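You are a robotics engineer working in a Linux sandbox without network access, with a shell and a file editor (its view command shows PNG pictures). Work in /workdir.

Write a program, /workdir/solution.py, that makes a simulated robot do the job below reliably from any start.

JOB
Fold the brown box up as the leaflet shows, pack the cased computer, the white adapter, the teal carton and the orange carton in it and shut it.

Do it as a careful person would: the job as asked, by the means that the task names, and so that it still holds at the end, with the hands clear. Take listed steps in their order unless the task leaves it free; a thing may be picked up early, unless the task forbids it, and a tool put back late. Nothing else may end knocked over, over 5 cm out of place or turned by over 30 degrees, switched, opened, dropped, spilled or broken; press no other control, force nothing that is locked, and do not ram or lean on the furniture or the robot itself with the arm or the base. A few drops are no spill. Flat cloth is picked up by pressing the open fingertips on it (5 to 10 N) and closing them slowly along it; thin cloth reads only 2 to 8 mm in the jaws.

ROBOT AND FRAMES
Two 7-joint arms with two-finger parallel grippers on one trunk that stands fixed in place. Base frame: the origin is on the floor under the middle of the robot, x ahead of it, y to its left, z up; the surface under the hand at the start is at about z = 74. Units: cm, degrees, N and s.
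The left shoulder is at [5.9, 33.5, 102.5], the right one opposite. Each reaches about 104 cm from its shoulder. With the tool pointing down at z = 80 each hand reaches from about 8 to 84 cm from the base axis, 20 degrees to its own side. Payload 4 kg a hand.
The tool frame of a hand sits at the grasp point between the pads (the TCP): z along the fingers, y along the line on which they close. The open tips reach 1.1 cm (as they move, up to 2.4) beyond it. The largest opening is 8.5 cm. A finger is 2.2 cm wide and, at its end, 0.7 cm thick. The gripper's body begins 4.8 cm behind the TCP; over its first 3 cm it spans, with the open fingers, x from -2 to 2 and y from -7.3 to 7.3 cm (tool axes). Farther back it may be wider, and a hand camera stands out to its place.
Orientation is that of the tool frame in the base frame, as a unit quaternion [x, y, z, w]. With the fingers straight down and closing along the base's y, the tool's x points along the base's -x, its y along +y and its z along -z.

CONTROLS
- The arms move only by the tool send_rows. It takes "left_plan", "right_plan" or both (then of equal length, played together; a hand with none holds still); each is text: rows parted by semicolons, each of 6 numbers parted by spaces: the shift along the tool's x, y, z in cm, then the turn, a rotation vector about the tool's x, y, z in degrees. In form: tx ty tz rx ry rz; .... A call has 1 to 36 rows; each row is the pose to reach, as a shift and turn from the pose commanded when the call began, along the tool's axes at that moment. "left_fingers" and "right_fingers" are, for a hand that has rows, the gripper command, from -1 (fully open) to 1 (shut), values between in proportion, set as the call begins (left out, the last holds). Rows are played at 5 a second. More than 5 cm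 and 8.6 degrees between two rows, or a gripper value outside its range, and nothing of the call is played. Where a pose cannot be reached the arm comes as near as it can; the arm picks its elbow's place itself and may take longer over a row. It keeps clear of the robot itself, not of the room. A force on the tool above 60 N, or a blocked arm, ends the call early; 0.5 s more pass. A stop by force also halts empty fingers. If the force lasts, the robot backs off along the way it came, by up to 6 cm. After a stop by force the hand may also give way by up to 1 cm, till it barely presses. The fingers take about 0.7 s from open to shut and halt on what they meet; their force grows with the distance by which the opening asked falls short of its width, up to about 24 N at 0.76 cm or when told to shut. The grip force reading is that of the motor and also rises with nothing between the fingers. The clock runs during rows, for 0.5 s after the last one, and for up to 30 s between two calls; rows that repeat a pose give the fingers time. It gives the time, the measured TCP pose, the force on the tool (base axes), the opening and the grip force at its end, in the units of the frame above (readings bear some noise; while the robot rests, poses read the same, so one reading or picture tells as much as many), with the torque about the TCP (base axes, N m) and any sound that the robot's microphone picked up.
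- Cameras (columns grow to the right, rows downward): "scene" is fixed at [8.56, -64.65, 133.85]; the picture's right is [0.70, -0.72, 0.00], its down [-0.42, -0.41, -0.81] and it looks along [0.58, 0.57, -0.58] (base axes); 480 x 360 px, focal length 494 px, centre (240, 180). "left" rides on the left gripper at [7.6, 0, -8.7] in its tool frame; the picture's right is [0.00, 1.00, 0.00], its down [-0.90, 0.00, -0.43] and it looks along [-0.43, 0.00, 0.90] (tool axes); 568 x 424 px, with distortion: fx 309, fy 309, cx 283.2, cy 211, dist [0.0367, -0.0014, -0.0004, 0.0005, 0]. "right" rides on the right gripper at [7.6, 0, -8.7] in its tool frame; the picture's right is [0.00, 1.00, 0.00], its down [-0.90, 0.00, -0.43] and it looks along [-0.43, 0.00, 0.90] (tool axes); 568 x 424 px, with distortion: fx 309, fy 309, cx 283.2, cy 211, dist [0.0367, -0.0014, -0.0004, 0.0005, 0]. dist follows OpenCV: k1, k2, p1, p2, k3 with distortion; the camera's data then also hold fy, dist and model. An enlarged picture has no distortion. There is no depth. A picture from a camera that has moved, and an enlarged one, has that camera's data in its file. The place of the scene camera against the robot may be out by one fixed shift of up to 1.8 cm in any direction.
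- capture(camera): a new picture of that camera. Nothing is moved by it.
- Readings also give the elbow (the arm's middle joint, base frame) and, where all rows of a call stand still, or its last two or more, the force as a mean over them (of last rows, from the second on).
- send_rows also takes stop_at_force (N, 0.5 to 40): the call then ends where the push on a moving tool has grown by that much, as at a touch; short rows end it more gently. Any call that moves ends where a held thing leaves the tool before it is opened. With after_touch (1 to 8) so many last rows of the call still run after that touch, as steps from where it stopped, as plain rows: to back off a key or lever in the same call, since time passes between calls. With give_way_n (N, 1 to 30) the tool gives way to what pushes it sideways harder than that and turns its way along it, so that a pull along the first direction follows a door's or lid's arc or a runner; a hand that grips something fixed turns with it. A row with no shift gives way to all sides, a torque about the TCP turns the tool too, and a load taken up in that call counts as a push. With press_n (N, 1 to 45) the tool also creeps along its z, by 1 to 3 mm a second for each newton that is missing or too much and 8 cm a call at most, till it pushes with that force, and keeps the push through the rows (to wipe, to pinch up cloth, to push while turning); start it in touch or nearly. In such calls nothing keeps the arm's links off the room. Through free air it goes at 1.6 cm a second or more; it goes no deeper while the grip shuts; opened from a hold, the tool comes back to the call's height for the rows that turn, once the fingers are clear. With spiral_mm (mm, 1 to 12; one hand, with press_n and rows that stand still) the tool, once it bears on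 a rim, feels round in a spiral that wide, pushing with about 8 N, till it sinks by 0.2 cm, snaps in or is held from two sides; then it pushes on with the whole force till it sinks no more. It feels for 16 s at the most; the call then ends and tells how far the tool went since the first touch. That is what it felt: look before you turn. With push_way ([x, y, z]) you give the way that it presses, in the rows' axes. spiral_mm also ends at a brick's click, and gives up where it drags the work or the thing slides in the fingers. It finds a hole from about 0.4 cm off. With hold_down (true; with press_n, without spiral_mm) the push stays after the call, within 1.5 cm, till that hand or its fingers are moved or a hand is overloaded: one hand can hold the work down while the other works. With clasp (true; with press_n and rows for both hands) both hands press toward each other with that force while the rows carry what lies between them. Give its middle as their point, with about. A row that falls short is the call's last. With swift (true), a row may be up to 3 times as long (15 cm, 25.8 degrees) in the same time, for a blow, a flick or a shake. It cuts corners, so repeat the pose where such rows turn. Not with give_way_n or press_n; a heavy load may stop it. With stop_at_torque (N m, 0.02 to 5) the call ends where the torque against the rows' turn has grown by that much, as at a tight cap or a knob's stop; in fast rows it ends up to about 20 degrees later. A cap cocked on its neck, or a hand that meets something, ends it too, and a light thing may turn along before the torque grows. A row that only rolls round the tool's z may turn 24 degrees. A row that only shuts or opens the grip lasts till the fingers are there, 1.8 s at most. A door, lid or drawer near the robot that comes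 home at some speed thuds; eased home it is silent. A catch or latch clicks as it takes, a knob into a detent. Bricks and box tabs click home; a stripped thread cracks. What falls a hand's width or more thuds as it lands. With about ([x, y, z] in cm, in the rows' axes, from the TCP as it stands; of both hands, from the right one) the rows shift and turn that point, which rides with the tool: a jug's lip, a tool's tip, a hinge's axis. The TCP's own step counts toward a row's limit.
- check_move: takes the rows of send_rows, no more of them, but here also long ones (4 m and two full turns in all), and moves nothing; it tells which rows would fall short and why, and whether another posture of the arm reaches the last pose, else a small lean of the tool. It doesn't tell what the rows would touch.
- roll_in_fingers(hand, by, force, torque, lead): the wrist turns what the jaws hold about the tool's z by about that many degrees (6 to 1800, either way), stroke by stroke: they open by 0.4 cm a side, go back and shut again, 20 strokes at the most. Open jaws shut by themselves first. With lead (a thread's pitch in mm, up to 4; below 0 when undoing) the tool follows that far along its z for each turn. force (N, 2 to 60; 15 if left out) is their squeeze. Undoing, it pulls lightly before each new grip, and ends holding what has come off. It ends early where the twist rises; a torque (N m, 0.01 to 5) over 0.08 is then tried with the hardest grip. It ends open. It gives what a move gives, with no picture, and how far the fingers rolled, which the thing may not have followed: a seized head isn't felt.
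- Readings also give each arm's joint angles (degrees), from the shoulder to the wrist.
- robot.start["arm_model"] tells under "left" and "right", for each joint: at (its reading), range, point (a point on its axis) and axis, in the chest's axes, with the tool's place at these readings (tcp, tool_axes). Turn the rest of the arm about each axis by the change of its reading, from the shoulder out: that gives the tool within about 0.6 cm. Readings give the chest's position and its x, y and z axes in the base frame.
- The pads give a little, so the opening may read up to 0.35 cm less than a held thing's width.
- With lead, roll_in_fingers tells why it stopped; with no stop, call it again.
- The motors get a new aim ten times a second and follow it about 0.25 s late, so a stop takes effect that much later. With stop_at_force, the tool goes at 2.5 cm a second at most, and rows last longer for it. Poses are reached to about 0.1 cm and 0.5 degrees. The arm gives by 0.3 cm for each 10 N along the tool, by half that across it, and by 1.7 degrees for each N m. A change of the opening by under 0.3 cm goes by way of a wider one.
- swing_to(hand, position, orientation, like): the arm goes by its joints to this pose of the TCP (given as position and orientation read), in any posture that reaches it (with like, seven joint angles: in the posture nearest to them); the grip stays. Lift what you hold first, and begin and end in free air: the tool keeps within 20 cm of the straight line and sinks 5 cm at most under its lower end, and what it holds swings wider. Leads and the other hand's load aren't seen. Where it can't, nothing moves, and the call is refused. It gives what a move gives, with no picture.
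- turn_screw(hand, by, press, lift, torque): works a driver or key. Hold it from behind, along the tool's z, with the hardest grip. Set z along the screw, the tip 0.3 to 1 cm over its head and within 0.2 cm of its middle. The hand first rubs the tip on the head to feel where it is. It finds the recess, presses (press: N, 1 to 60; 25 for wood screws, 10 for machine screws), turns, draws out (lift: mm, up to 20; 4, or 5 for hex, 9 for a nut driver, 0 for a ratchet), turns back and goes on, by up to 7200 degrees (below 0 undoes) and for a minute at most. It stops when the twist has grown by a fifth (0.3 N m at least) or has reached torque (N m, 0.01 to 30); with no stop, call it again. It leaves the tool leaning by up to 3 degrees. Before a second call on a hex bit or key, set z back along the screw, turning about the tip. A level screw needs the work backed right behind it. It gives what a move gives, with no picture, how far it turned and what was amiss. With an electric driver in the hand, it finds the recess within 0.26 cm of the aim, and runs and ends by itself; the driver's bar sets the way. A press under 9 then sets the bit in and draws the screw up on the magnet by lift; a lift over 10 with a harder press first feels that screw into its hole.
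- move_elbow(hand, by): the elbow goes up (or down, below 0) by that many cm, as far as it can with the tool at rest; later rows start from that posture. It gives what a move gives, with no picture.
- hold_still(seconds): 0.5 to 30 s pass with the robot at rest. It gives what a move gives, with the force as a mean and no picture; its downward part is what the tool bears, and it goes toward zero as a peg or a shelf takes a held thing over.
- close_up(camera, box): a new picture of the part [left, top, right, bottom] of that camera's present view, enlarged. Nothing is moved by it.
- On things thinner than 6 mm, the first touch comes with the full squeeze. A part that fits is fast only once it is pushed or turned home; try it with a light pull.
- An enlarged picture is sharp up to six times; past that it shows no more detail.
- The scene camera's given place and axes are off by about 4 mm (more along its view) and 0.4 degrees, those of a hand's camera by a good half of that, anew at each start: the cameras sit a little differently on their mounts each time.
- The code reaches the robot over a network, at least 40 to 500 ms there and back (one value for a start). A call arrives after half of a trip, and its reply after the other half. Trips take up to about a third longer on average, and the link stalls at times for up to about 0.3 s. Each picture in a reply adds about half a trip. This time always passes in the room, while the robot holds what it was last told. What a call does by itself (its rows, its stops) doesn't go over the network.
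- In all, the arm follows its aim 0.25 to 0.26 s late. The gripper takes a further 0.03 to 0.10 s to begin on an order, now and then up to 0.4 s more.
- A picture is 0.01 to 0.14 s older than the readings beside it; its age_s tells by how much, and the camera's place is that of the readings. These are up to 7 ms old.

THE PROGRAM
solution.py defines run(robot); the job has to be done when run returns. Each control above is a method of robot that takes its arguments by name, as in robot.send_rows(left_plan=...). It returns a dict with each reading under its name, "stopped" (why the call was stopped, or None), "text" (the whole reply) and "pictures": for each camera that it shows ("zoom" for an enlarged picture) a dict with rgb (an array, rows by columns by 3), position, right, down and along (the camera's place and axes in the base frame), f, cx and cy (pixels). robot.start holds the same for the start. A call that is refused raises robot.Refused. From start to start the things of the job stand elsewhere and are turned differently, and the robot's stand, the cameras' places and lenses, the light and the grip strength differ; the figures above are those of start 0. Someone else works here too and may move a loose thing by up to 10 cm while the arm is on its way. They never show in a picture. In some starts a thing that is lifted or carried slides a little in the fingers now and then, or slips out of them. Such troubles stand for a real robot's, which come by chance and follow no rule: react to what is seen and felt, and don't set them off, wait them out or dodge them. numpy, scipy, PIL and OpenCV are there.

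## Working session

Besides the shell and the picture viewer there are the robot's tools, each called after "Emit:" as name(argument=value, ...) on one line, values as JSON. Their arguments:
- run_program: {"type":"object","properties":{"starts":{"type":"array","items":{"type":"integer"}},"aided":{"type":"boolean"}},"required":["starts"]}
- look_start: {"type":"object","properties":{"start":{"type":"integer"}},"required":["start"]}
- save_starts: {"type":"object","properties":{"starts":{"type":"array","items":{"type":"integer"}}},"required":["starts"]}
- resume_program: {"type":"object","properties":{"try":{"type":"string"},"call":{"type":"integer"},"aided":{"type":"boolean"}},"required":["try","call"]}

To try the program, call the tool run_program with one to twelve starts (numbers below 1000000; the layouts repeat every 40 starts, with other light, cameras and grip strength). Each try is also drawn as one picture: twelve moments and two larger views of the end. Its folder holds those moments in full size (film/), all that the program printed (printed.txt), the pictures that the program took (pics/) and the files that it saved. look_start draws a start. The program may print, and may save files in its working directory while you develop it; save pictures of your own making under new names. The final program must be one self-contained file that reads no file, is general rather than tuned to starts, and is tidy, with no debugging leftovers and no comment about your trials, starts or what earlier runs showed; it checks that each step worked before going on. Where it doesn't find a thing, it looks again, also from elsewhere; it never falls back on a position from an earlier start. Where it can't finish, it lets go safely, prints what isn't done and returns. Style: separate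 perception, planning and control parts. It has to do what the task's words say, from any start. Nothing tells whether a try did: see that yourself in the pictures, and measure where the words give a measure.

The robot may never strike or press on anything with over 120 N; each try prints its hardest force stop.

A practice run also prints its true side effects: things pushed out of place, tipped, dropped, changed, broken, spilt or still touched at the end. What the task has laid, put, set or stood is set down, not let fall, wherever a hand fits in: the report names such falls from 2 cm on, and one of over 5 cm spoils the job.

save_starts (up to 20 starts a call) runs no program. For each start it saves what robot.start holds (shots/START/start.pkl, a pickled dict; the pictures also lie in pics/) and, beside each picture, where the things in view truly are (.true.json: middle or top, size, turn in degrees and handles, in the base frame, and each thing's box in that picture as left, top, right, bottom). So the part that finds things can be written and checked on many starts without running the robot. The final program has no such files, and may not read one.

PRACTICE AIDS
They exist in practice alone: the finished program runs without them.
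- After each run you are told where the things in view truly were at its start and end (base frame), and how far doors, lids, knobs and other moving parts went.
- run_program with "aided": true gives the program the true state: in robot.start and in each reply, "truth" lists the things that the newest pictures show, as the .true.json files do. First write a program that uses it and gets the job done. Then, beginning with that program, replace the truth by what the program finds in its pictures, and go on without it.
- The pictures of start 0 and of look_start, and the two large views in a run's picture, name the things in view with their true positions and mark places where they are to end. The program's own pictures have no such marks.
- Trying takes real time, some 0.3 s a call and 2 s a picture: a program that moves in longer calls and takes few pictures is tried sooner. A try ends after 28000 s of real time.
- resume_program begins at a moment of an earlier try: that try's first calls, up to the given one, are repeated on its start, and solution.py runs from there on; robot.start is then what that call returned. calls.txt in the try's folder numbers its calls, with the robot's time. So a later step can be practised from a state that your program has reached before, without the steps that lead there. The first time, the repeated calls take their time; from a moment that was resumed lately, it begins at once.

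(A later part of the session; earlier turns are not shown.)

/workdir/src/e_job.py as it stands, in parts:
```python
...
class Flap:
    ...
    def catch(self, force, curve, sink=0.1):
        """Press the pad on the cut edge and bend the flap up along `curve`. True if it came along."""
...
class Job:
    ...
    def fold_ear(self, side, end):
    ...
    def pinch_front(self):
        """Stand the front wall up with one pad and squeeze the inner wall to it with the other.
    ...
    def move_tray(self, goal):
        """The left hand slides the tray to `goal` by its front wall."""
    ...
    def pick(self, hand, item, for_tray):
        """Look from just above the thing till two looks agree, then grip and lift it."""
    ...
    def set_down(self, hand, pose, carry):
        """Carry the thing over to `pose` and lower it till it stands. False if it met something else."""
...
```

Emit:
run_program(starts=[90,91,92,94,96,97,100,101,104,105], aided=true)

```text
start 90: the program ran to its end; ended at 953 s after 474 calls; force stops 0; side effects: none; picture: runs/068_start90/film.png
truly, at the start (base frame, cm): brown box middle [57.7, -18.7, 74.1], turned 160.0 degrees; cased computer middle [60.5, 4.7, 75.3], turned -49.0 degrees; brown box inside top [57.7, -18.8, 74.3], turned 160.0 degrees; white adapter middle [47.7, 2.0, 75.2], turned 175.0 degrees; teal carton middle [78.2, 15.7, 75.2], turned -33.0 degrees; orange carton middle [45.9, 12.1, 75.1], turned -163.0 degrees; brown box right side middle [46.7, -14.6, 74.1], turned to 0.0 degrees (shut 90.0, open 0.0); brown box right back ear middle [43.5, -23.4, 74.1], turned to 0.0 degrees (shut 90.0, open 0.0); brown box back wall middle [54.4, -27.5, 74.1], turned to -0.0 degrees (shut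 90.0, open 0.0); brown box right front ear middle [50.1, -5.5, 74.1], turned to 0.0 degrees (shut 90.0, open 0.0); brown box front wall middle [61.0, -9.8, 74.1], turned to -0.0 degrees (shut 90.0, open 0.0); brown box wall top middle [61.9, -7.5, 74.1], turned to -0.0 degrees (shut 90.0, open 0.0); brown box inner wall middle [62.7, -5.3, 74.1], turned to 0.0 degrees (shut 90.0, open 0.0); brown box right lid wing middle [41.1, -32.4, 74.1], turned to 0.0 degrees (shut 90.0, open 0.0); brown box lid middle [51.3, -35.9, 74.1], turned to -0.0 degrees (shut 90.0, open 0.0); brown box left side middle [68.7, -22.8, 74.1], turned to 0.0 degrees (shut 90.0, open 0.0)
truly, at the end (base frame, cm): brown box middle [50.1, -7.4, 74.1], turned -179.0 degrees; cased computer middle [53.9, -9.2, 75.6], turned 1.0 degrees; brown box inside top [50.1, -7.5, 74.3], turned -179.0 degrees; white adapter middle [45.4, -10.2, 75.5], turned -180.0 degrees; teal carton middle [46.2, -4.4, 75.5], turned 1.0 degrees; orange carton middle [54.2, -4.0, 75.4], turned -180.0 degrees; brown box back wall middle [50.2, -14.9, 76.2], turned to 87.1 degrees (shut 90.0, open 0.0); brown box wall top middle [50.0, -0.3, 78.3], turned to 82.5 degrees (shut 90.0, open 0.0); brown box right back ear middle [42.8, -14.5, 76.2], turned to 89.4 degrees (shut 90.0, open 0.0); brown box left back ear middle [57.5, -14.4, 76.2], turned to 89.5 degrees (shut 90.0, open 0.0); brown box lid middle [50.1, -8.1, 78.0], turned to 94.7 degrees (shut 90.0, open 0.0); brown box front wall middle [50.0, 0.1, 76.2], turned to 89.3 degrees (shut 90.0, open 0.0); brown box inner wall middle [50.0, -0.7, 76.3], turned to 96.5 degrees (shut 90.0, open 0.0); brown box left lid wing middle [59.2, -7.8, 76.5], turned to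 95.2 degrees (shut 90.0, open 0.0); brown box right lid wing middle [40.9, -7.9, 76.5], turned to 89.6 degrees (shut 90.0, open 0.0); brown box right side middle [40.4, -7.5, 76.2], turned to 89.4 degrees (shut 90.0, open 0.0)
truly, parts that move: brown box right side turns from 90 (shut) to 0 (open) degrees: 0 at the start, 0 to 136 on the way, 89.4 at the end; brown box right back ear turns from 90 (shut) to 0 (open) degrees: 0 at the start, -3.5 to 148.8 on the way, 89.4 at the end; brown box back wall turns from 90 (shut) to 0 (open) degrees: -0 at the start, -0.7 to 90.6 on the way, 87.1 at the end; brown box right front ear turns from 90 (shut) to 0 (open) degrees: 0 at the start, -3.5 to 147.7 on the way, 89.5 at the end; brown box front wall turns from 90 (shut) to 0 (open) degrees: -0 at the start, -0.1 to 91.7 on the way, 89.3 at the end; brown box wall top turns from 90 (shut) to 0 (open) degrees: -0 at the start, -0.2 to 98.7 on the way, 82.5 at the end; brown box inner wall turns from 90 (shut) to 0 (open) degrees: 0 at the start, -0.1 to 108 on the way, 96.5 at the end; brown box right lid wing turns from 90 (shut) to 0 (open) degrees: 0 at the start, -1 to 164.2 on the way, 89.6 at the end
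The box is folded, packed and shut.

start 91: the program ran to its end; ended at 1002 s after 442 calls; force stops 0; side effects: none; picture: runs/068_start91/film.png
truly, at the start (base frame, cm): brown box middle [55.3, -17.2, 74.1], turned 174.0 degrees; cased computer middle [43.0, 9.2, 75.3], turned 68.0 degrees; brown box inside top [55.3, -17.4, 74.3], turned 174.0 degrees; white adapter middle [58.7, 18.8, 75.2], turned -29.0 degrees; teal carton middle [43.0, 20.7, 75.2], turned -31.0 degrees; orange carton middle [55.3, 5.0, 75.1], turned -87.0 degrees; brown box right side middle [43.6, -16.0, 74.1], turned to 0.0 degrees (shut 90.0, open 0.0); brown box right front ear middle [44.6, -6.4, 74.1], turned to 0.0 degrees (shut 90.0, open 0.0); brown box right back ear middle [42.7, -25.4, 74.1], turned to 0.0 degrees (shut 90.0, open 0.0); brown box front wall middle [56.3, -7.8, 74.1], turned to -0.0 degrees (shut 90.0, open 0.0); brown box back wall middle [54.3, -26.6, 74.1], turned to -0.0 degrees (shut 90.0, open 0.0); white spacer middle [58.2, 47.0, 75.1], turned -90.0 degrees; brown box wall top middle [56.5, -5.4, 74.1], turned to -0.0 degrees (shut 90.0, open 0.0); brown box inner wall middle [56.7, -3.1, 74.1], turned to 0.0 degrees (shut 90.0, open 0.0); brown box right lid wing middle [42.6, -34.7, 74.1], turned to 0.0 degrees (shut 90.0, open 0.0); copper heat sink middle [49.7, 51.5, 74.7], turned -100.0 degrees
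truly, at the end (base frame, cm): brown box middle [54.2, -5.8, 74.1], turned -180.0 degrees; cased computer middle [58.1, -8.1, 75.6], turned 0.0 degrees; brown box inside top [54.2, -6.0, 74.3], turned -180.0 degrees; white adapter middle [49.4, -9.0, 75.5], turned 0.0 degrees; teal carton middle [49.8, -3.2, 75.5], turned 0.0 degrees; orange carton middle [58.1, -2.8, 75.4], turned 1.0 degrees; brown box back wall middle [54.3, -13.3, 76.2], turned to 87.1 degrees (shut 90.0, open 0.0); brown box wall top middle [54.2, 1.3, 78.3], turned to 81.2 degrees (shut 90.0, open 0.0); brown box left back ear middle [61.6, -12.9, 76.2], turned to 89.6 degrees (shut 90.0, open 0.0); brown box right back ear middle [46.9, -12.9, 76.2], turned to 89.7 degrees (shut 90.0, open 0.0); brown box front wall middle [54.2, 1.6, 76.2], turned to 89.3 degrees (shut 90.0, open 0.0); brown box lid middle [54.2, -6.5, 77.9], turned to 95.6 degrees (shut 90.0, open 0.0); brown box inner wall middle [54.2, 0.9, 76.3], turned to 97.7 degrees (shut 90.0, open 0.0); brown box left lid wing middle [63.3, -6.3, 76.4], turned to 96.3 degrees (shut 90.0, open 0.0); brown box right lid wing middle [45.0, -6.3, 76.4], turned to 89.7 degrees (shut 90.0, open 0.0); brown box left side middle [63.9, -5.8, 76.2], turned to 89.6 degrees (shut 90.0, open 0.0)
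truly, parts that move: brown box right side turns from 90 (shut) to 0 (open) degrees: 0 at the start, 0 to 133.2 on the way, 89.6 at the end; brown box right front ear turns from 90 (shut) to 0 (open) degrees: 0 at the start, -0.1 to 151.3 on the way, 89.5 at the end; brown box right back ear turns from 90 (shut) to 0 (open) degrees: 0 at the start, 0 to 149 on the way, 89.7 at the end; brown box front wall turns from 90 (shut) to 0 (open) degrees: -0 at the start, -0 to 91.7 on the way, 89.3 at the end; brown box back wall turns from 90 (shut) to 0 (open) degrees: -0 at the start, -0.8 to 90.6 on the way, 87.1 at the end; brown box wall top turns from 90 (shut) to 0 (open) degrees: -0 at the start, -0.3 to 96.3 on the way, 81.2 at the end; brown box inner wall turns from 90 (shut) to 0 (open) degrees: 0 at the start, -0.4 to 108.3 on the way, 97.7 at the end; brown box right lid wing turns from 90 (shut) to 0 (open) degrees: 0 at the start, 0 to 162.9 on the way, 89.7 at the end
The box is folded, packed and shut.

start 92: the program ran to its end; ended at 1041 s after 472 calls; force stops 0; side effects: none; picture: runs/068_start92/film.png
truly, at the start (base frame, cm): brown box middle [54.5, -11.2, 74.1], turned 172.0 degrees; cased computer middle [56.6, 25.7, 75.3], turned 83.0 degrees; brown box inside top [54.5, -11.4, 74.3], turned 172.0 degrees; white adapter middle [59.1, 12.6, 75.2], turned -31.0 degrees; teal carton middle [75.5, 16.7, 75.2], turned -123.0 degrees; orange carton middle [71.2, 6.8, 75.1], turned 93.0 degrees; brown box back wall middle [53.1, -20.6, 74.1], turned to -0.0 degrees (shut 90.0, open 0.0); brown box right side middle [42.9, -9.5, 74.1], turned to 0.0 degrees (shut 90.0, open 0.0); brown box front wall middle [55.9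, -1.8, 74.1], turned to -0.0 degrees (shut 90.0, open 0.0); brown box right back ear middle [41.6, -18.8, 74.1], turned to 0.0 degrees (shut 90.0, open 0.0); brown box left side middle [66.1, -12.9, 74.1], turned to 0.0 degrees (shut 90.0, open 0.0); brown box wall top middle [56.2, 0.6, 74.1], turned to -0.0 degrees (shut 90.0, open 0.0); brown box left back ear middle [64.7, -22.2, 74.1], turned to 0.0 degrees (shut 90.0, open 0.0); brown box right front ear middle [44.3, 0.0, 74.1], turned to 0.0 degrees (shut 90.0, open 0.0); brown box lid middle [51.9, -29.4, 74.1], turned to 0.0 degrees (shut 90.0, open 0.0); brown box inner wall middle [56.5, 2.9, 74.1], turned to 0.0 degrees (shut 90.0, open 0.0)
truly, at the end (base frame, cm): brown box middle [49.8, -7.6, 74.1], turned -179.0 degrees; cased computer middle [53.9, -9.6, 75.6], turned 3.0 degrees; brown box inside top [49.8, -7.8, 74.3], turned -179.0 degrees; white adapter middle [45.1, -10.7, 75.5], turned 0.0 degrees; teal carton middle [45.5, -4.8, 75.5], turned -179.0 degrees; orange carton middle [53.8, -4.2, 75.4], turned -179.0 degrees; brown box back wall middle [49.9, -15.1, 76.2], turned to 87.1 degrees (shut 90.0, open 0.0); brown box wall top middle [49.7, -0.5, 78.3], turned to 82.5 degrees (shut 90.0, open 0.0); brown box right back ear middle [42.6, -14.8, 76.2], turned to 89.3 degrees (shut 90.0, open 0.0); brown box left back ear middle [57.2, -14.6, 76.2], turned to 89.5 degrees (shut 90.0, open 0.0); brown box lid middle [49.8, -8.3, 78.0], turned to 95.0 degrees (shut 90.0, open 0.0); brown box front wall middle [49.7, -0.2, 76.2], turned to 89.3 degrees (shut 90.0, open 0.0); brown box inner wall middle [49.7, -0.9, 76.3], turned to 96.5 degrees (shut 90.0, open 0.0); brown box lid flap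 middle [49.7, -1.3, 76.1], turned to 84.5 degrees (shut 90.0, open 0.0); brown box left lid wing middle [58.9, -7.9, 76.4], turned to 91.8 degrees (shut 90.0, open 0.0); brown box right lid wing middle [40.6, -8.2, 76.4], turned to 89.5 degrees (shut 90.0, open 0.0)
truly, parts that move: brown box back wall turns from 90 (shut) to 0 (open) degrees: -0 at the start, -0.7 to 90.6 on the way, 87.1 at the end; brown box right side turns from 90 (shut) to 0 (open) degrees: 0 at the start, 0 to 137.5 on the way, 89.5 at the end; brown box front wall turns from 90 (shut) to 0 (open) degrees: -0 at the start, -0.1 to 91.7 on the way, 89.3 at the end; brown box right back ear turns from 90 (shut) to 0 (open) degrees: 0 at the start, -6.7 to 149 on the way, 89.3 at the end; brown box left side turns from 90 (shut) to 0 (open) degrees: 0 at the start, 0 to 133.3 on the way, 89.5 at the end; brown box wall top turns from 90 (shut) to 0 (open) degrees: -0 at the start, -0.2 to 98.8 on the way, 82.5 at the end; brown box left back ear turns from 90 (shut) to 0 (open) degrees: 0 at the start, 0 to 150.9 on the way, 89.5 at the end; brown box right front ear turns from 90 (shut) to 0 (open) degrees: 0 at the start, -6.7 to 149 on the way, 89.5 at the end
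The box is folded, packed and shut.

start 94: the program ran to its end; ended at 1125 s after 525 calls; force stops 0; side effects: none; picture: runs/068_start94/film.png
truly, at the start (base frame, cm): brown box middle [55.7, -3.8, 74.1], turned 152.0 degrees; cased computer middle [62.4, 23.1, 75.3], turned 123.0 degrees; brown box inside top [55.6, -3.9, 74.3], turned 152.0 degrees; white adapter middle [69.3, 13.1, 75.2], turned 88.0 degrees; teal carton middle [69.9, 34.7, 75.2], turned -104.0 degrees; orange carton middle [59.5, 36.0, 75.1], turned -142.0 degrees; brown box right back ear middle [41.0, -6.5, 74.1], turned to 0.0 degrees (shut 90.0, open 0.0); brown box right side middle [45.4, 1.8, 74.1], turned to 0.0 degrees (shut 90.0, open 0.0); brown box back wall middle [51.2, -12.1, 74.1], turned to -0.0 degrees (shut 90.0, open 0.0); brown box right lid wing middle [37.4, -15.2, 74.1], turned to 0.0 degrees (shut 90.0, open 0.0); brown box right front ear middle [49.9, 10.3, 74.1], turned to 0.0 degrees (shut 90.0, open 0.0); brown box lid middle [47.0, -20.0, 74.1], turned to 0.0 degrees (shut 90.0, open 0.0); brown box front wall middle [60.2, 4.6, 74.1], turned to -0.0 degrees (shut 90.0, open 0.0); brown box wall top middle [61.3, 6.7, 74.1], turned to -0.0 degrees (shut 90.0, open 0.0); brown box left back ear middle [61.6, -17.6, 74.1], turned to 0.0 degrees (shut 90.0, open 0.0); brown box left side middle [66.0, -9.3, 74.1], turned to 0.0 degrees (shut 90.0, open 0.0)
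truly, at the end (base frame, cm): brown box middle [54.6, -5.1, 74.1], turned -177.0 degrees; cased computer middle [58.1, -7.2, 75.6], turned 2.0 degrees; brown box inside top [54.7, -5.3, 74.3], turned -177.0 degrees; white adapter middle [49.7, -8.5, 75.5], turned 2.0 degrees; teal carton middle [50.2, -2.5, 75.5], turned -178.0 degrees; orange carton middle [58.5, -1.5, 75.4], turned 3.0 degrees; brown box back wall middle [55.0, -12.6, 76.2], turned to 87.0 degrees (shut 90.0, open 0.0); brown box wall top middle [54.3, 2.0, 78.3], turned to 82.1 degrees (shut 90.0, open 0.0); brown box right back ear middle [47.7, -12.5, 76.2], turned to 89.5 degrees (shut 90.0, open 0.0); brown box left back ear middle [62.3, -11.8, 76.2], turned to 89.5 degrees (shut 90.0, open 0.0); brown box front wall middle [54.3, 2.3, 76.2], turned to 89.3 degrees (shut 90.0, open 0.0); brown box lid middle [54.7, -5.8, 78.1], turned to 94.6 degrees (shut 90.0, open 0.0); brown box inner wall middle [54.3, 1.6, 76.3], turned to 96.8 degrees (shut 90.0, open 0.0); brown box right lid wing middle [45.5, -6.0, 76.5], turned to 89.8 degrees (shut 90.0, open 0.0); brown box left lid wing middle [63.8, -5.1, 76.5], turned to 93.4 degrees (shut 90.0, open 0.0); brown box right side middle [45.0, -5.6, 76.2], turned to 89.4 degrees (shut 90.0, open 0.0)
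truly, parts that move: brown box right back ear turns from 90 (shut) to 0 (open) degrees: 0 at the start, -2.2 to 153.2 on the way, 89.5 at the end; brown box right side turns from 90 (shut) to 0 (open) degrees: 0 at the start, 0 to 135.4 on the way, 89.4 at the end; brown box back wall turns from 90 (shut) to 0 (open) degrees: -0 at the start, -0.8 to 90.6 on the way, 87 at the end; brown box right lid wing turns from 90 (shut) to 0 (open) degrees: 0 at the start, 0 to 164.9 on the way, 89.8 at the end; brown box right front ear turns from 90 (shut) to 0 (open) degrees: 0 at the start, -2.2 to 149.7 on the way, 89.5 at the end; brown box lid turns from 90 (shut) to 0 (open) degrees: 0 at the start, -2.8 to 94.6 on the way, 94.6 at the end; brown box front wall turns from 90 (shut) to 0 (open) degrees: -0 at the start, -0.1 to 91.7 on the way, 89.3 at the end; brown box wall top turns from 90 (shut) to 0 (open) degrees: -0 at the start, -0.2 to 97.9 on the way, 82.1 at the end
The box is folded, packed and shut.

start 96: the program ran to its end; ended at 944 s after 466 calls; force stops 0; side effects: none; picture: runs/068_start96/film.png
truly, at the start (base frame, cm): brown box middle [62.3, -7.2, 74.1], turned 172.0 degrees; cased computer middle [64.0, 15.8, 75.3], turned -142.0 degrees; brown box inside top [62.3, -7.3, 74.3], turned 172.0 degrees; white adapter middle [45.6, 30.0, 75.2], turned 163.0 degrees; teal carton middle [64.5, 27.8, 75.2], turned 76.0 degrees; orange carton middle [44.2, 17.0, 75.1], turned -52.0 degrees; brown box right side middle [50.7, -5.4, 74.1], turned to 0.0 degrees (shut 90.0, open 0.0); brown box right back ear middle [49.4, -14.7, 74.1], turned to 0.0 degrees (shut 90.0, open 0.0); brown box back wall middle [60.9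, -16.5, 74.1], turned to -0.0 degrees (shut 90.0, open 0.0); brown box right front ear middle [52.2, 4.1, 74.1], turned to 0.0 degrees (shut 90.0, open 0.0); brown box front wall middle [63.7, 2.2, 74.1], turned to -0.0 degrees (shut 90.0, open 0.0); brown box right lid wing middle [48.9, -24.1, 74.1], turned to 0.0 degrees (shut 90.0, open 0.0); brown box wall top middle [64.1, 4.6, 74.1], turned to -0.0 degrees (shut 90.0, open 0.0); brown box lid middle [59.6, -25.4, 74.1], turned to 0.0 degrees (shut 90.0, open 0.0); brown box inner wall middle [64.4, 6.9, 74.1], turned to 0.0 degrees (shut 90.0, open 0.0); brown box left side middle [73.9, -8.9, 74.1], turned to 0.0 degrees (shut 90.0, open 0.0)
truly, at the end (base frame, cm): brown box middle [54.5, -5.3, 74.1], turned -180.0 degrees; cased computer middle [57.9, -7.4, 75.6], turned -179.0 degrees; brown box inside top [54.5, -5.5, 74.3], turned -180.0 degrees; white adapter middle [49.8, -8.2, 75.5], turned -180.0 degrees; teal carton middle [50.6, -2.6, 75.5], turned 0.0 degrees; orange carton middle [58.6, -1.8, 75.4], turned 1.0 degrees; brown box back wall middle [54.6, -12.8, 76.2], turned to 87.0 degrees (shut 90.0, open 0.0); brown box wall top middle [54.4, 1.8, 78.3], turned to 81.8 degrees (shut 90.0, open 0.0); brown box left back ear middle [61.9, -12.3, 76.2], turned to 89.5 degrees (shut 90.0, open 0.0); brown box right back ear middle [47.2, -12.5, 76.2], turned to 89.5 degrees (shut 90.0, open 0.0); brown box lid middle [54.5, -6.0, 78.0], turned to 95.1 degrees (shut 90.0, open 0.0); brown box front wall middle [54.4, 2.1, 76.2], turned to 89.3 degrees (shut 90.0, open 0.0); brown box inner wall middle [54.4, 1.4, 76.3], turned to 97.1 degrees (shut 90.0, open 0.0); brown box left lid wing middle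 [63.7, -5.7, 76.4], turned to 88.7 degrees (shut 90.0, open 0.0); brown box right lid wing middle [45.3, -5.9, 76.4], turned to 89.5 degrees (shut 90.0, open 0.0); brown box left side middle [64.2, -5.2, 76.2], turned to 89.5 degrees (shut 90.0, open 0.0)
truly, parts that move: brown box right side turns from 90 (shut) to 0 (open) degrees: 0 at the start, 0 to 133.2 on the way, 89.5 at the end; brown box right back ear turns from 90 (shut) to 0 (open) degrees: 0 at the start, 0 to 149.8 on the way, 89.5 at the end; brown box back wall turns from 90 (shut) to 0 (open) degrees: -0 at the start, -0.8 to 90.6 on the way, 87 at the end; brown box right front ear turns from 90 (shut) to 0 (open) degrees: 0 at the start, 0 to 147.8 on the way, 89.5 at the end; brown box front wall turns from 90 (shut) to 0 (open) degrees: -0 at the start, -0.1 to 91.7 on the way, 89.3 at the end; brown box right lid wing turns from 90 (shut) to 0 (open) degrees: 0 at the start, 0 to 164.6 on the way, 89.5 at the end; brown box wall top turns from 90 (shut) to 0 (open) degrees: -0 at the start, -0.2 to 98.3 on the way, 81.8 at the end; brown box lid turns from 90 (shut) to 0 (open) degrees: 0 at the start, -1.4 to 95.1 on the way, 95.1 at the end
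The box is folded, packed and shut.

start 97: the program ran to its end; ended at 983 s after 489 calls; force stops 0; side effects: none; picture: runs/068_start97/film.png
truly, at the start (base frame, cm): brown box middle [56.3, -17.6, 74.1], turned -164.0 degrees; cased computer middle [66.1, 5.2, 75.3], turned 178.0 degrees; brown box inside top [56.3, -17.7, 74.3], turned -164.0 degrees; white adapter middle [45.8, 4.8, 75.2], turned 41.0 degrees; teal carton middle [57.3, 19.5, 75.2], turned 180.0 degrees; orange carton middle [42.3, 14.4, 75.1], turned 109.0 degrees; brown box inner wall middle [52.3, -3.9, 74.1], turned to 0.0 degrees (shut 90.0, open 0.0); brown box wall top middle [53.0, -6.2, 74.1], turned to -0.0 degrees (shut 90.0, open 0.0); brown box right back ear middle [47.7, -29.9, 74.1], turned to 0.0 degrees (shut 90.0, open 0.0); brown box front wall middle [53.6, -8.5, 74.1], turned to -0.0 degrees (shut 90.0, open 0.0); brown box left front ear middle [64.8, -5.1, 74.1], turned to 0.0 degrees (shut 90.0, open 0.0); brown box right side middle [45.0, -20.8, 74.1], turned to 0.0 degrees (shut 90.0, open 0.0); brown box back wall middle [58.9, -26.7, 74.1], turned to -0.0 degrees (shut 90.0, open 0.0); brown box right lid wing middle [51.2, -38.5, 74.1], turned to 0.0 degrees (shut 90.0, open 0.0); brown box right front ear middle [42.4, -11.6, 74.1], turned to 0.0 degrees (shut 90.0, open 0.0); brown box lid middle [61.4, -35.3, 74.1], turned to 0.0 degrees (shut 90.0, open 0.0)
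truly, at the end (base frame, cm): brown box middle [54.3, -5.5, 74.1], turned -180.0 degrees; cased computer middle [58.0, -7.5, 75.6], turned -180.0 degrees; brown box inside top [54.3, -5.7, 74.3], turned -180.0 degrees; white adapter middle [49.5, -8.8, 75.5], turned 0.0 degrees; teal carton middle [49.9, -2.6, 75.5], turned 180.0 degrees; orange carton middle [58.2, -2.0, 75.4], turned -179.0 degrees; brown box back wall middle [54.4, -13.0, 76.2], turned to 87.1 degrees (shut 90.0, open 0.0); brown box wall top middle [54.2, 1.6, 78.3], turned to 80.9 degrees (shut 90.0, open 0.0); brown box left back ear middle [61.7, -12.5, 76.2], turned to 89.6 degrees (shut 90.0, open 0.0); brown box right back ear middle [47.0, -12.7, 76.2], turned to 89.6 degrees (shut 90.0, open 0.0); brown box lid middle [54.3, -6.2, 78.0], turned to 95.0 degrees (shut 90.0, open 0.0); brown box front wall middle [54.2, 1.9, 76.2], turned to 89.3 degrees (shut 90.0, open 0.0); brown box inner wall middle [54.2, 1.2, 76.3], turned to 97.9 degrees (shut 90.0, open 0.0); brown box left lid wing middle [63.4, -5.9, 76.5], turned to 95.0 degrees (shut 90.0, open 0.0); brown box right lid wing middle [45.1, -6.1, 76.4], turned to 89.8 degrees (shut 90.0, open 0.0); brown box left side middle [64.0, -5.4, 76.2], turned to 89.5 degrees (shut 90.0, open 0.0)
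truly, parts that move: brown box inner wall turns from 90 (shut) to 0 (open) degrees: 0 at the start, -0.7 to 108.2 on the way, 97.9 at the end; brown box wall top turns from 90 (shut) to 0 (open) degrees: -0 at the start, -0.2 to 97 on the way, 80.9 at the end; brown box right back ear turns from 90 (shut) to 0 (open) degrees: 0 at the start, -3.3 to 150.4 on the way, 89.6 at the end; brown box front wall turns from 90 (shut) to 0 (open) degrees: -0 at the start, -0 to 91.6 on the way, 89.3 at the end; brown box left front ear turns from 90 (shut) to 0 (open) degrees: 0 at the start, 0 to 149.2 on the way, 89.5 at the end; brown box right side turns from 90 (shut) to 0 (open) degrees: 0 at the start, 0 to 135.9 on the way, 89.5 at the end; brown box back wall turns from 90 (shut) to 0 (open) degrees: -0 at the start, -0.7 to 90.6 on the way, 87.1 at the end; brown box right lid wing turns from 90 (shut) to 0 (open) degrees: 0 at the start, 0 to 163.1 on the way, 89.8 at the end
The box is folded, packed and shut.

start 100: the program ran to its end; ended at 1055 s after 444 calls; force stops 0; side effects: none; picture: runs/068_start100/film.png
truly, at the start (base frame, cm): brown box middle [51.5, -9.8, 74.1], turned -180.0 degrees; cased computer middle [43.3, 36.2, 75.3], turned 173.0 degrees; brown box inside top [51.5, -9.9, 74.3], turned -180.0 degrees; white adapter middle [50.7, 23.5, 75.2], turned -89.0 degrees; teal carton middle [67.4, 22.8, 75.2], turned 113.0 degrees; orange carton middle [52.9, 11.9, 75.1], turned -20.0 degrees; brown box right front ear middle [39.7, -0.2, 74.1], turned to 0.0 degrees (shut 90.0, open 0.0); brown box right side middle [39.8, -9.8, 74.1], turned to 0.0 degrees (shut 90.0, open 0.0); brown box front wall middle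 [51.4, -0.3, 74.1], turned to -0.0 degrees (shut 90.0, open 0.0); brown box wall top middle [51.4, 2.1, 74.1], turned to -0.0 degrees (shut 90.0, open 0.0); brown box inner wall middle [51.4, 4.4, 74.1], turned to 0.0 degrees (shut 90.0, open 0.0); brown box right back ear middle [39.8, -19.2, 74.1], turned to 0.0 degrees (shut 90.0, open 0.0); brown box back wall middle [51.5, -19.3, 74.1], turned to -0.0 degrees (shut 90.0, open 0.0); brown box right lid wing middle [40.8, -28.5, 74.1], turned to 0.0 degrees (shut 90.0, open 0.0); brown box left front ear middle [63.1, -0.1, 74.1], turned to 0.0 degrees (shut 90.0, open 0.0); brown box left side middle [63.2, -9.7, 74.1], turned to 0.0 degrees (shut 90.0, open 0.0)
truly, at the end (base frame, cm): brown box middle [54.5, -5.7, 74.1], turned -180.0 degrees; cased computer middle [57.9, -7.5, 75.6], turned -179.0 degrees; brown box inside top [54.5, -5.9, 74.3], turned -180.0 degrees; white adapter middle [50.0, -8.6, 75.5], turned -180.0 degrees; teal carton middle [50.3, -3.0, 75.5], turned 1.0 degrees; orange carton middle [58.7, -2.5, 75.4], turned 1.0 degrees; brown box back wall middle [54.5, -13.2, 76.2], turned to 87.1 degrees (shut 90.0, open 0.0); brown box wall top middle [54.4, 1.4, 78.3], turned to 81.6 degrees (shut 90.0, open 0.0); brown box left back ear middle [61.9, -12.7, 76.2], turned to 89.5 degrees (shut 90.0, open 0.0); brown box right back ear middle [47.2, -12.9, 76.2], turned to 89.5 degrees (shut 90.0, open 0.0); brown box lid middle [54.5, -6.4, 78.0], turned to 95.0 degrees (shut 90.0, open 0.0); brown box front wall middle [54.4, 1.7, 76.2], turned to 89.3 degrees (shut 90.0, open 0.0); brown box inner wall middle [54.4, 1.0, 76.3], turned to 97.3 degrees (shut 90.0, open 0.0); brown box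 left lid wing middle [63.5, -6.1, 76.4], turned to 95.4 degrees (shut 90.0, open 0.0); brown box right lid wing middle [45.3, -6.3, 76.4], turned to 89.7 degrees (shut 90.0, open 0.0); brown box left side middle [64.1, -5.6, 76.2], turned to 89.5 degrees (shut 90.0, open 0.0)
truly, parts that move: brown box right front ear turns from 90 (shut) to 0 (open) degrees: 0 at the start, -2.2 to 149.6 on the way, 89.5 at the end; brown box right side turns from 90 (shut) to 0 (open) degrees: 0 at the start, 0 to 135.4 on the way, 89.5 at the end; brown box front wall turns from 90 (shut) to 0 (open) degrees: -0 at the start, -0 to 91.8 on the way, 89.3 at the end; brown box wall top turns from 90 (shut) to 0 (open) degrees: -0 at the start, -0.2 to 98.7 on the way, 81.6 at the end; brown box inner wall turns from 90 (shut) to 0 (open) degrees: 0 at the start, 0 to 108.4 on the way, 97.3 at the end; brown box right back ear turns from 90 (shut) to 0 (open) degrees: 0 at the start, -2.2 to 146.9 on the way, 89.5 at the end; brown box back wall turns from 90 (shut) to 0 (open) degrees: -0 at the start, -0.8 to 90.6 on the way, 87.1 at the end; brown box right lid wing turns from 90 (shut) to 0 (open) degrees: 0 at the start, 0 to 158.7 on the way, 89.7 at the end
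The box is folded, packed and shut.

start 101: the program ran to its end; ended at 966 s after 458 calls; force stops 0; side effects: none; picture: runs/068_start101/film.png
truly, at the start (base frame, cm): brown box middle [52.3, -10.4, 74.1], turned 168.0 degrees; cased computer middle [49.6, 30.7, 75.3], turned -4.0 degrees; brown box inside top [52.3, -10.5, 74.3], turned 168.0 degrees; white adapter middle [54.8, 16.5, 75.2], turned 161.0 degrees; teal carton middle [60.4, 25.7, 75.2], turned 11.0 degrees; orange carton middle [41.0, 15.1, 75.1], turned -75.0 degrees; brown box back wall middle [50.3, -19.6, 74.1], turned to -0.0 degrees (shut 90.0, open 0.0); brown box left side middle [63.7, -12.9, 74.1], turned to 0.0 degrees (shut 90.0, open 0.0); brown box front wall middle [54.3, -1.1, 74.1], turned to -0.0 degrees (shut 90.0, open 0.0); brown box right side middle [40.9, -7.9, 74.1], turned to 0.0 degrees (shut 90.0, open 0.0); brown box left back ear middle [61.7, -22.1, 74.1], turned to 0.0 degrees (shut 90.0, open 0.0); brown box wall top middle [54.9, 1.2, 74.1], turned to -0.0 degrees (shut 90.0, open 0.0); brown box right back ear middle [38.9, -17.0, 74.1], turned to 0.0 degrees (shut 90.0, open 0.0); brown box left front ear middle [65.8, -3.5, 74.1], turned to 0.0 degrees (shut 90.0, open 0.0); brown box inner wall middle [55.4, 3.5, 74.1], turned to 0.0 degrees (shut 90.0, open 0.0); brown box lid middle [48.3, -28.4, 74.1], turned to 0.0 degrees (shut 90.0, open 0.0)
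truly, at the end (base frame, cm): brown box middle [54.3, -5.9, 74.1], turned -179.0 degrees; cased computer middle [57.9, -8.0, 75.6], turned 1.0 degrees; brown box inside top [54.3, -6.0, 74.3], turned -179.0 degrees; white adapter middle [49.4, -9.1, 75.5], turned -180.0 degrees; teal carton middle [50.1, -3.3, 75.5], turned 1.0 degrees; orange carton middle [58.4, -2.6, 75.4], turned 1.0 degrees; brown box back wall middle [54.4, -13.4, 76.2], turned to 87.0 degrees (shut 90.0, open 0.0); brown box wall top middle [54.2, 1.2, 78.3], turned to 81.5 degrees (shut 90.0, open 0.0); brown box right back ear middle [47.0, -13.0, 76.2], turned to 89.5 degrees (shut 90.0, open 0.0); brown box left back ear middle [61.7, -12.9, 76.2], turned to 89.4 degrees (shut 90.0, open 0.0); brown box lid middle [54.3, -6.6, 78.1], turned to 94.5 degrees (shut 90.0, open 0.0); brown box front wall middle [54.2, 1.6, 76.2], turned to 89.3 degrees (shut 90.0, open 0.0); brown box inner wall middle [54.2, 0.8, 76.3], turned to 97.4 degrees (shut 90.0, open 0.0); brown box lid flap middle [54.2, 0.4, 76.3], turned to 85.0 degrees (shut 90.0, open 0.0); brown box right lid wing middle [45.1, -6.4, 76.5], turned to 89.7 degrees (shut 90.0, open 0.0); brown box left lid wing middle [63.4, -6.3, 76.5], turned to 94.4 degrees (shut 90.0, open 0.0)
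truly, parts that move: brown box back wall turns from 90 (shut) to 0 (open) degrees: -0 at the start, -0.7 to 90.6 on the way, 87 at the end; brown box left side turns from 90 (shut) to 0 (open) degrees: 0 at the start, 0 to 131.2 on the way, 89.4 at the end; brown box front wall turns from 90 (shut) to 0 (open) degrees: -0 at the start, -0.1 to 91.7 on the way, 89.3 at the end; brown box right side turns from 90 (shut) to 0 (open) degrees: 0 at the start, 0 to 134.1 on the way, 89.4 at the end; brown box left back ear turns from 90 (shut) to 0 (open) degrees: 0 at the start, 0 to 149.4 on the way, 89.4 at the end; brown box wall top turns from 90 (shut) to 0 (open) degrees: -0 at the start, -0.2 to 98.5 on the way, 81.5 at the end; brown box right back ear turns from 90 (shut) to 0 (open) degrees: 0 at the start, -0.1 to 147.5 on the way, 89.5 at the end; brown box left front ear turns from 90 (shut) to 0 (open) degrees: 0 at the start, 0 to 157.5 on the way, 89.5 at the end
The box is folded, packed and shut.

start 104: the program ran to its end; ended at 983 s after 496 calls; force stops 0; side effects: none; picture: runs/068_start104/film.png
truly, at the start (base frame, cm): brown box middle [63.2, -3.9, 74.1], turned 173.0 degrees; cased computer middle [68.7, 17.6, 75.3], turned -72.0 degrees; brown box inside top [63.1, -4.1, 74.3], turned 173.0 degrees; white adapter middle [53.8, 18.4, 75.2], turned -18.0 degrees; teal carton middle [83.2, 28.3, 75.2], turned -159.0 degrees; orange carton middle [60.2, 26.4, 75.1], turned 126.0 degrees; brown box right back ear middle [50.4, -11.8, 74.1], turned to 0.0 degrees (shut 90.0, open 0.0); brown box right side middle [51.5, -2.5, 74.1], turned to 0.0 degrees (shut 90.0, open 0.0); brown box back wall middle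 [62.0, -13.3, 74.1], turned to -0.0 degrees (shut 90.0, open 0.0); brown box right lid wing middle [50.2, -21.1, 74.1], turned to 0.0 degrees (shut 90.0, open 0.0); brown box right front ear middle [52.8, 7.1, 74.1], turned to 0.0 degrees (shut 90.0, open 0.0); brown box lid middle [60.9, -22.2, 74.1], turned to 0.0 degrees (shut 90.0, open 0.0); brown box front wall middle [64.3, 5.5, 74.1], turned to -0.0 degrees (shut 90.0, open 0.0); brown box wall top middle [64.6, 7.9, 74.1], turned to -0.0 degrees (shut 90.0, open 0.0); brown box inner wall middle [64.9, 10.2, 74.1], turned to 0.0 degrees (shut 90.0, open 0.0); brown box left back ear middle [73.6, -14.7, 74.1], turned to 0.0 degrees (shut 90.0, open 0.0)
truly, at the end (base frame, cm): brown box middle [54.4, -5.2, 74.1], turned -179.0 degrees; cased computer middle [57.7, -7.2, 75.6], turned -178.0 degrees; brown box inside top [54.4, -5.4, 74.3], turned -179.0 degrees; white adapter middle [49.6, -8.7, 75.5], turned 1.0 degrees; teal carton middle [50.1, -2.7, 75.5], turned -179.0 degrees; orange carton middle [58.4, -1.9, 75.4], turned -179.0 degrees; brown box back wall middle [54.5, -12.7, 76.2], turned to 87.1 degrees (shut 90.0, open 0.0); brown box wall top middle [54.3, 1.9, 78.3], turned to 81.9 degrees (shut 90.0, open 0.0); brown box left back ear middle [61.8, -12.2, 76.2], turned to 89.5 degrees (shut 90.0, open 0.0); brown box right back ear middle [47.1, -12.4, 76.2], turned to 89.4 degrees (shut 90.0, open 0.0); brown box lid middle [54.4, -5.9, 77.9], turned to 95.6 degrees (shut 90.0, open 0.0); brown box front wall middle [54.3, 2.2, 76.2], turned to 89.3 degrees (shut 90.0, open 0.0); brown box inner wall middle [54.3, 1.5, 76.3], turned to 97.0 degrees (shut 90.0, open 0.0); brown box lid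 flap middle [54.3, 1.0, 76.0], turned to 83.9 degrees (shut 90.0, open 0.0); brown box left lid wing middle [63.5, -5.6, 76.4], turned to 93.0 degrees (shut 90.0, open 0.0); brown box right lid wing middle [45.2, -5.8, 76.4], turned to 89.0 degrees (shut 90.0, open 0.0)
truly, parts that move: brown box right back ear turns from 90 (shut) to 0 (open) degrees: 0 at the start, -2.1 to 148.9 on the way, 89.4 at the end; brown box right side turns from 90 (shut) to 0 (open) degrees: 0 at the start, 0 to 135.3 on the way, 89.7 at the end; brown box back wall turns from 90 (shut) to 0 (open) degrees: -0 at the start, -1 to 90.6 on the way, 87.1 at the end; brown box right lid wing turns from 90 (shut) to 0 (open) degrees: 0 at the start, 0 to 167.5 on the way, 89 at the end; brown box right front ear turns from 90 (shut) to 0 (open) degrees: 0 at the start, -2.1 to 147.7 on the way, 89.5 at the end; brown box lid turns from 90 (shut) to 0 (open) degrees: 0 at the start, -10.4 to 95.6 on the way, 95.6 at the end; brown box front wall turns from 90 (shut) to 0 (open) degrees: -0 at the start, -0 to 91.5 on the way, 89.3 at the end; brown box wall top turns from 90 (shut) to 0 (open) degrees: -0 at the start, -0.2 to 96.9 on the way, 81.9 at the end
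The box is folded, packed and shut.

start 105: the program ran to its end; ended at 1044 s after 504 calls; force stops 0; side effects: none; picture: runs/068_start105/film.png
truly, at the start (base frame, cm): brown box middle [62.0, -8.1, 74.1], turned -155.0 degrees; cased computer middle [73.6, 18.2, 75.3], turned 8.0 degrees; brown box inside top [62.0, -8.2, 74.3], turned -155.0 degrees; white adapter middle [52.8, 24.3, 75.2], turned -65.0 degrees; teal carton middle [60.3, 15.0, 75.2], turned 22.0 degrees; orange carton middle [63.7, 27.5, 75.1], turned 23.0 degrees; brown box right front ear middle [47.3, -4.2, 74.1], turned to 0.0 degrees (shut 90.0, open 0.0); brown box right side middle [51.3, -13.0, 74.1], turned to 0.0 degrees (shut 90.0, open 0.0); brown box wall top middle [57.0, 2.7, 74.1], turned to -0.0 degrees (shut 90.0, open 0.0); brown box inner wall middle [56.0, 4.8, 74.1], turned to 0.0 degrees (shut 90.0, open 0.0); brown box front wall middle [58.0, 0.5, 74.1], turned to -0.0 degrees (shut 90.0, open 0.0); brown box right back ear middle [55.3, -21.5, 74.1], turned to 0.0 degrees (shut 90.0, open 0.0); brown box back wall middle [65.9, -16.7, 74.1], turned to -0.0 degrees (shut 90.0, open 0.0); brown box left front ear middle [68.5, 5.6, 74.1], turned to 0.0 degrees (shut 90.0, open 0.0); brown box right lid wing middle [60.1, -29.6, 74.1], turned to 0.0 degrees (shut 90.0, open 0.0)
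truly, at the end (base frame, cm): brown box middle [54.8, -5.9, 74.1], turned -180.0 degrees; cased computer middle [58.1, -8.0, 75.6], turned 0.0 degrees; brown box inside top [54.8, -6.1, 74.3], turned -180.0 degrees; white adapter middle [50.1, -8.9, 75.5], turned -180.0 degrees; teal carton middle [50.6, -3.2, 75.5], turned 0.0 degrees; orange carton middle [58.8, -2.8, 75.4], turned 0.0 degrees; brown box back wall middle [54.8, -13.4, 76.2], turned to 87.1 degrees (shut 90.0, open 0.0); brown box wall top middle [54.8, 1.2, 78.3], turned to 82.9 degrees (shut 90.0, open 0.0); brown box right back ear middle [47.4, -13.0, 76.2], turned to 89.6 degrees (shut 90.0, open 0.0); brown box left back ear middle [62.1, -13.0, 76.2], turned to 89.5 degrees (shut 90.0, open 0.0); brown box lid middle [54.8, -6.6, 78.0], turned to 95.1 degrees (shut 90.0, open 0.0); brown box front wall middle [54.8, 1.5, 76.2], turned to 89.3 degrees (shut 90.0, open 0.0); brown box inner wall middle [54.8, 0.8, 76.3], turned to 96.0 degrees (shut 90.0, open 0.0); brown box right lid wing middle [45.6, -6.4, 76.4], turned to 89.7 degrees (shut 90.0, open 0.0); brown box left lid wing middle [63.8, -6.4, 76.4], turned to 94.6 degrees (shut 90.0, open 0.0); brown box right side middle [45.1, -5.9, 76.2], turned to 89.5 degrees (shut 90.0, open 0.0)
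truly, parts that move: brown box right front ear turns from 90 (shut) to 0 (open) degrees: 0 at the start, -2.8 to 152.4 on the way, 89.5 at the end; brown box right side turns from 90 (shut) to 0 (open) degrees: 0 at the start, -0.7 to 135.7 on the way, 89.5 at the end; brown box wall top turns from 90 (shut) to 0 (open) degrees: -0 at the start, -0.3 to 98.6 on the way, 82.9 at the end; brown box inner wall turns from 90 (shut) to 0 (open) degrees: 0 at the start, -0.3 to 103.4 on the way, 96 at the end; brown box front wall turns from 90 (shut) to 0 (open) degrees: -0 at the start, -0.1 to 91.7 on the way, 89.3 at the end; brown box right back ear turns from 90 (shut) to 0 (open) degrees: 0 at the start, -2.7 to 146.4 on the way, 89.6 at the end; brown box back wall turns from 90 (shut) to 0 (open) degrees: -0 at the start, -0.7 to 90.6 on the way, 87.1 at the end; brown box left front ear turns from 90 (shut) to 0 (open) degrees: 0 at the start, -0.1 to 155.3 on the way, 89.5 at the end
The box is folded, packed and shut.
```

```bash
cd /workdir; for r in 053_start0 060_start28 066_start86 066_start87; do echo == $r; grep -B2 -A2 "set_down.*left the tool" runs/$r/trace.txt | sed 's/|stopped in row \([0-9]*\).*left the tool; the commanded pose is now the measured one\.\?/|LEFT\1/' | cut -c1-190; done; for r in runs/068*; do echo $r $(grep -c "catch.approach" $r/trace.txt) $(grep -c "out of reach" $r/trace.txt) $(grep -c "pinch_front.approach" $r/trace.txt) $(grep -c "pick.approach" $r/trace.txt) $(grep -c "set_down.lift" $r/trace.txt)  $(grep -c "move_tray.approach" $r/trace.txt) $(grep -c "fold_ear.approach" $r/trace.txt) $(grep -c "lid_is_down R" $r/trace.txt) $(grep -c "set_down.*left the tool" $r/trace.txt); done
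```

```text
== 053_start0
198 t484 pack.into_tray.pick R [1.9 -13.8 0.5] F[1 -1 0] o8.00 
199 t486 into_tray.pick.grip R [1.8 -13.9 0.5] F[0 -1 0] o5.37 
200 t489 pack.into_tray.set_down R [-2.1 -4.8 6. ] F[-1 1 0] o0.01 |LEFT9 comp[45.9,-7.4,75.3]164t0
201 t491 pack.grip R [-2. -5.1 6. ] F[0 0 0] o8.50 
202 t492 pack.park L [-6.1 -54.2 26.3] F[0 0 0] o6.33 
--
273 t625 pack.into_tray.pick L [-16.8 -33.3 0.9] F[1 0 0] o6.43 
274 t626 into_tray.pick.grip L [-16.9 -33.2 0.9] F[0 0 0] o3.81 
275 t630 into_tray.set_aside.set_down L [-5. -20.7 4.9] F[3 3 0] o0.01 |LEFT11 teal[57.1,6.9,75.2]-100t0
276 t632 pack.grip L [-5.2 -20.9 4.9] F[0 0 0] o8.49 
277 t636 pack.park L [-5.4 -54.2 25.9] F[0 0 -1] o8.49 
== 060_start28
202 t429 pack.into_tray.pick R [-4. -29.4 0.6] F[1 0 0] o8.02 
203 t430 into_tray.pick.grip R [-4. -29.4 0.6] F[0 0 0] o5.40 
204 t433 pack.into_tray.set_down R [-3.8 -12.3 5.9] F[-1 2 0] o0.00 |LEFT12 comp[59.4,1.5,75.3]-25t0
205 t435 pack.grip R [-3.6 -12.6 5.8] F[0 0 0] o8.50 
206 t438 pack.check_tray.park R [4.5 9.6 17.8] F[0 0 -1] o8.50 
--
236 t495 pack.into_tray.pick R [13.6 -26.8 0.9] F[0 0 0] o6.64 
237 t497 into_tray.pick.grip R [13.6 -26.9 0.9] F[0 0 0] o3.99 
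238 t500 pack.into_tray.set_down R [6.6 -3.2 6.2] F[-1 1 0] o0.00 |LEFT15 adap[45.4,-6.5,75.2]128t0
239 t502 pack.grip R [6.7 -3.4 6.2] F[0 0 0] o8.49 
240 t504 pack.check_tray.park R [4.2 9.7 18.1] F[0 0 0] o8.49 
== 066_start86
244 t497 pack.into_tray.pick R [-3.7 -27.6 0.9] F[0 -1 0] o6.65 
245 t498 into_tray.pick.grip R [-3.7 -27.6 0.9] F[0 0 0] o3.98 
246 t502 pack.into_tray.set_down R [2.8 -3.1 6.4] F[-1 2 -1] o0.00 |LEFT15 adap[54.9,-8.2,75.2]-152t0
247 t504 pack.grip R [2.9 -3.4 6.3] F[0 0 0] o8.50 
248 t505 pack.check_tray.park R [4. 9.5 17.7] F[0 0 0] o8.48 
--
294 t584 pack.into_tray.pick R [1.7 -13.9 1.1] F[-1 0 0] o6.43 
295 t586 into_tray.pick.grip R [1.7 -13.9 1.1] F[0 0 0] o3.82 
296 t588 pack.into_tray.set_down R [3.1 -6.5 6.4] F[-1 1 0] o0.01 |LEFT8 teal[53.4,-7.4,75.2]-162t0
297 t590 pack.grip R [3.2 -6.7 6.4] F[0 0 0] o8.50 
298 t592 pack.check_tray.park R [4.2 9.9 17.9] F[0 0 0] o8.50 
== 066_start87
201 t453 pack.into_tray.pick R [11.5 -27.3 0.4] F[0 0 0] o8.05 
202 t455 into_tray.pick.grip R [11.5 -27.3 0.4] F[0 0 0] o5.41 
203 t457 pack.into_tray.set_down R [7.3 -19.3 5.8] F[0 1 0] o0.03 |LEFT9 comp[41.5,0.5,75.3]56t0
204 t459 pack.grip R [7.3 -19.5 5.8] F[0 0 0] o8.50 
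205 t462 pack.check_tray.park R [4.1 10. 17.9] F[-1 0 0] o8.50 
runs/068_start100 8 0 1 14 7 3 4 1 0
runs/068_start101 6 0 1 18 8 3 4 1 0
runs/068_start104 6 1 1 19 9 3 4 1 0
runs/068_start105 7 2 2 18 8 3 4 1 0
runs/068_start90 7 0 1 16 7 3 4 1 0
runs/068_start91 8 0 1 12 6 3 4 1 0
runs/068_start92 6 0 1 18 8 3 4 1 1
runs/068_start94 9 2 1 23 8 3 4 1 3
runs/068_start96 6 0 1 16 8 3 4 1 0
runs/068_start97 7 0 2 14 7 3 4 1 0
```

```bash
cd /workdir; sed -n '/^def card_share/,$p' src/b_see.py
```

```text
def card_share(view, frame, points):
    """The share of these points (box frame) at which the view shows card."""
    pixels = view.project(frame.world(points))[None]
    return (has_colour(sample(view.tone, pixels), BROWN) & view.shows(pixels)).mean()


def item_edges(view, item, frame):
    """Points on the edges of a thing that face the camera, and their cross ways in the picture."""
    corners = cuboid(item.size)
    eye = frame.local(view.position)
    shares = np.linspace(0.15, 0.85, 12)[:, None]
    points, ways = [], []
    for i in range(4):
        along = corners[(i + 1) % 4] - corners[i]
        faces_camera = (eye - corners[i]) @ np.cross(along, UP) > 0.15 * eye[2] * np.linalg.norm(along)
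        for start in [corners[i + 4]] + [corners[i]] * int(faces_camera):
            points.append(start + shares * along)
            ends = view.project(frame.world([start, start + along]))
            way = (ends[1] - ends[0]) / np.linalg.norm(ends[1] - ends[0])
            ways.append(np.tile((way[1], -way[0]), (len(shares), 1)))
    return np.concatenate(points), np.concatenate(ways)


def item_colour(tone, item):
    return np.any([has_colour(tone, colour) for colour in item.colours], 0)


def fit_item(view, item, frame, floor=0.0):
    """Lay the thing on the view, from a rough place: its edges on edges, the rim of its top on its colour."""
    logs = np.log(view.tone + 0.08)
    coloured = item_colour(view.tone, item).astype(np.float32)
    corners = cuboid(np.subtract(item.size, (0.7, 0.7, 0)))[4:]
    rim = np.concatenate([np.linspace(corners[i - 1], corners[i], 10)[1:-1] for i in range(4)])
    grid = np.stack(np.meshgrid(*[np.linspace(-1, 1, 7)] * 3), -1).reshape(-1, 3)

    def in_picture(points, states):
        cos, sin = cosd(states[:, 2:]), sind(states[:, 2:])
        pixels = view.project(np.stack(np.broadcast_arrays(
            states[:, :1] + cos * points[:, 0] - sin * points[:, 1],
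            states[:, 1:2] + sin * points[:, 0] + cos * points[:, 1], TABLE + floor + points[:, 2]), -1))
        return pixels, view.clear_of_fingers(pixels[len(grid) // 2][None])[0]

    for span, half_gap in ((0.9, 2.5), (0.3, 1.5), (0.1, 1.5)):
        points, ways = item_edges(view, item, frame)
        states = frame.state + grid * span * (1, 1, 12)
        (pixels, seen), (rim_pixels, rim_seen) = in_picture(points, states), in_picture(rim, states)
        if min(seen.mean(), rim_seen.mean()) < 0.45:
            return Sighting(frame, 0.1)
        step = ways * half_gap
        contrast = np.linalg.norm(sample(logs, pixels + step) - sample(logs, pixels - step), axis=-1)
        scores = ((contrast / (contrast + 0.3))[:, seen].mean(1) * np.sqrt(seen.mean())
                  * (0.3 + 0.7 * sample(coloured, rim_pixels)[:, rim_seen].mean(1)))
        frame = Frame(*states[scores.argmax()])
    return Sighting(frame, scores.max())


def find_item(view, item, x_range, y_range, floor=0.0):
    """The likeliest place of the thing within these bounds, and how well it fits (0 if nowhere)."""
    plan = Plan(np.add(x_range, (-6, 6)), np.add(y_range, (-6, 6)), floor + item.size[2], 0.25)
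    tone, pixels = plan.picture(view)
    seen = view.clear_of_fingers(pixels)
    coloured = item_colour(tone, item) & seen
    logs = np.log(cv2.GaussianBlur(tone, (0, 0), 0.8) + 0.08)
    slopes = np.gradient(logs, axis=(0, 1))
    half = np.array(item.size[:2]) / 2
    best, yaws = np.zeros(seen.shape), np.zeros(seen.shape)
    for yaw in range(0, 180, 10):
        top = plan.stencil([block(half[0] - 0.2, 0.2 - half[1], half[1] - 0.2)], yaw, 6)
        fill = correlate(coloured, top / top.sum())
        sides = []
        for axis in (0, 1):
            way = level(yaw + 90 * axis)
            slope = np.linalg.norm(slopes[0] * way[0] + slopes[1] * way[1], axis=-1)
            slope = np.where(seen, slope / (slope + 0.1), 0.15)
            strip = block(0.2, -0.7 * half[1 - axis], 0.7 * half[1 - axis]) + X * half[axis]
            for sign in (1, -1):
                side = plan.stencil([strip * sign], yaw + 90 * axis, 6)
                sides.append(correlate(slope, side / side.sum()))
        score = np.clip((fill - 0.4) / 0.3, 0, 1) * (np.mean(sides, 0) + np.min(sides, 0)) / 2
        yaws[score > best] = yaw
        best = np.maximum(best, score)
    margin = int(6 / plan.cell)
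    peaks = np.where(best == cv2.dilate(best, np.ones((9, 9))), best, 0)[margin:-margin, margin:-margin]
    rough = [Frame(*plan.points[row + margin, column + margin, :2], yaws[row + margin, column + margin])
             for row, column in zip(*np.unravel_index(np.argsort(-peaks, None)[:5], peaks.shape))
             if peaks[row, column] > max(0.18, 0.6 * peaks.max())]
    return max((fit_item(view, item, frame.moved((0, 0, quarter)), floor) for frame in rough
                for quarter in (0, 90)), key=lambda sighting: sighting.score, default=Sighting(None, 0.0))
```

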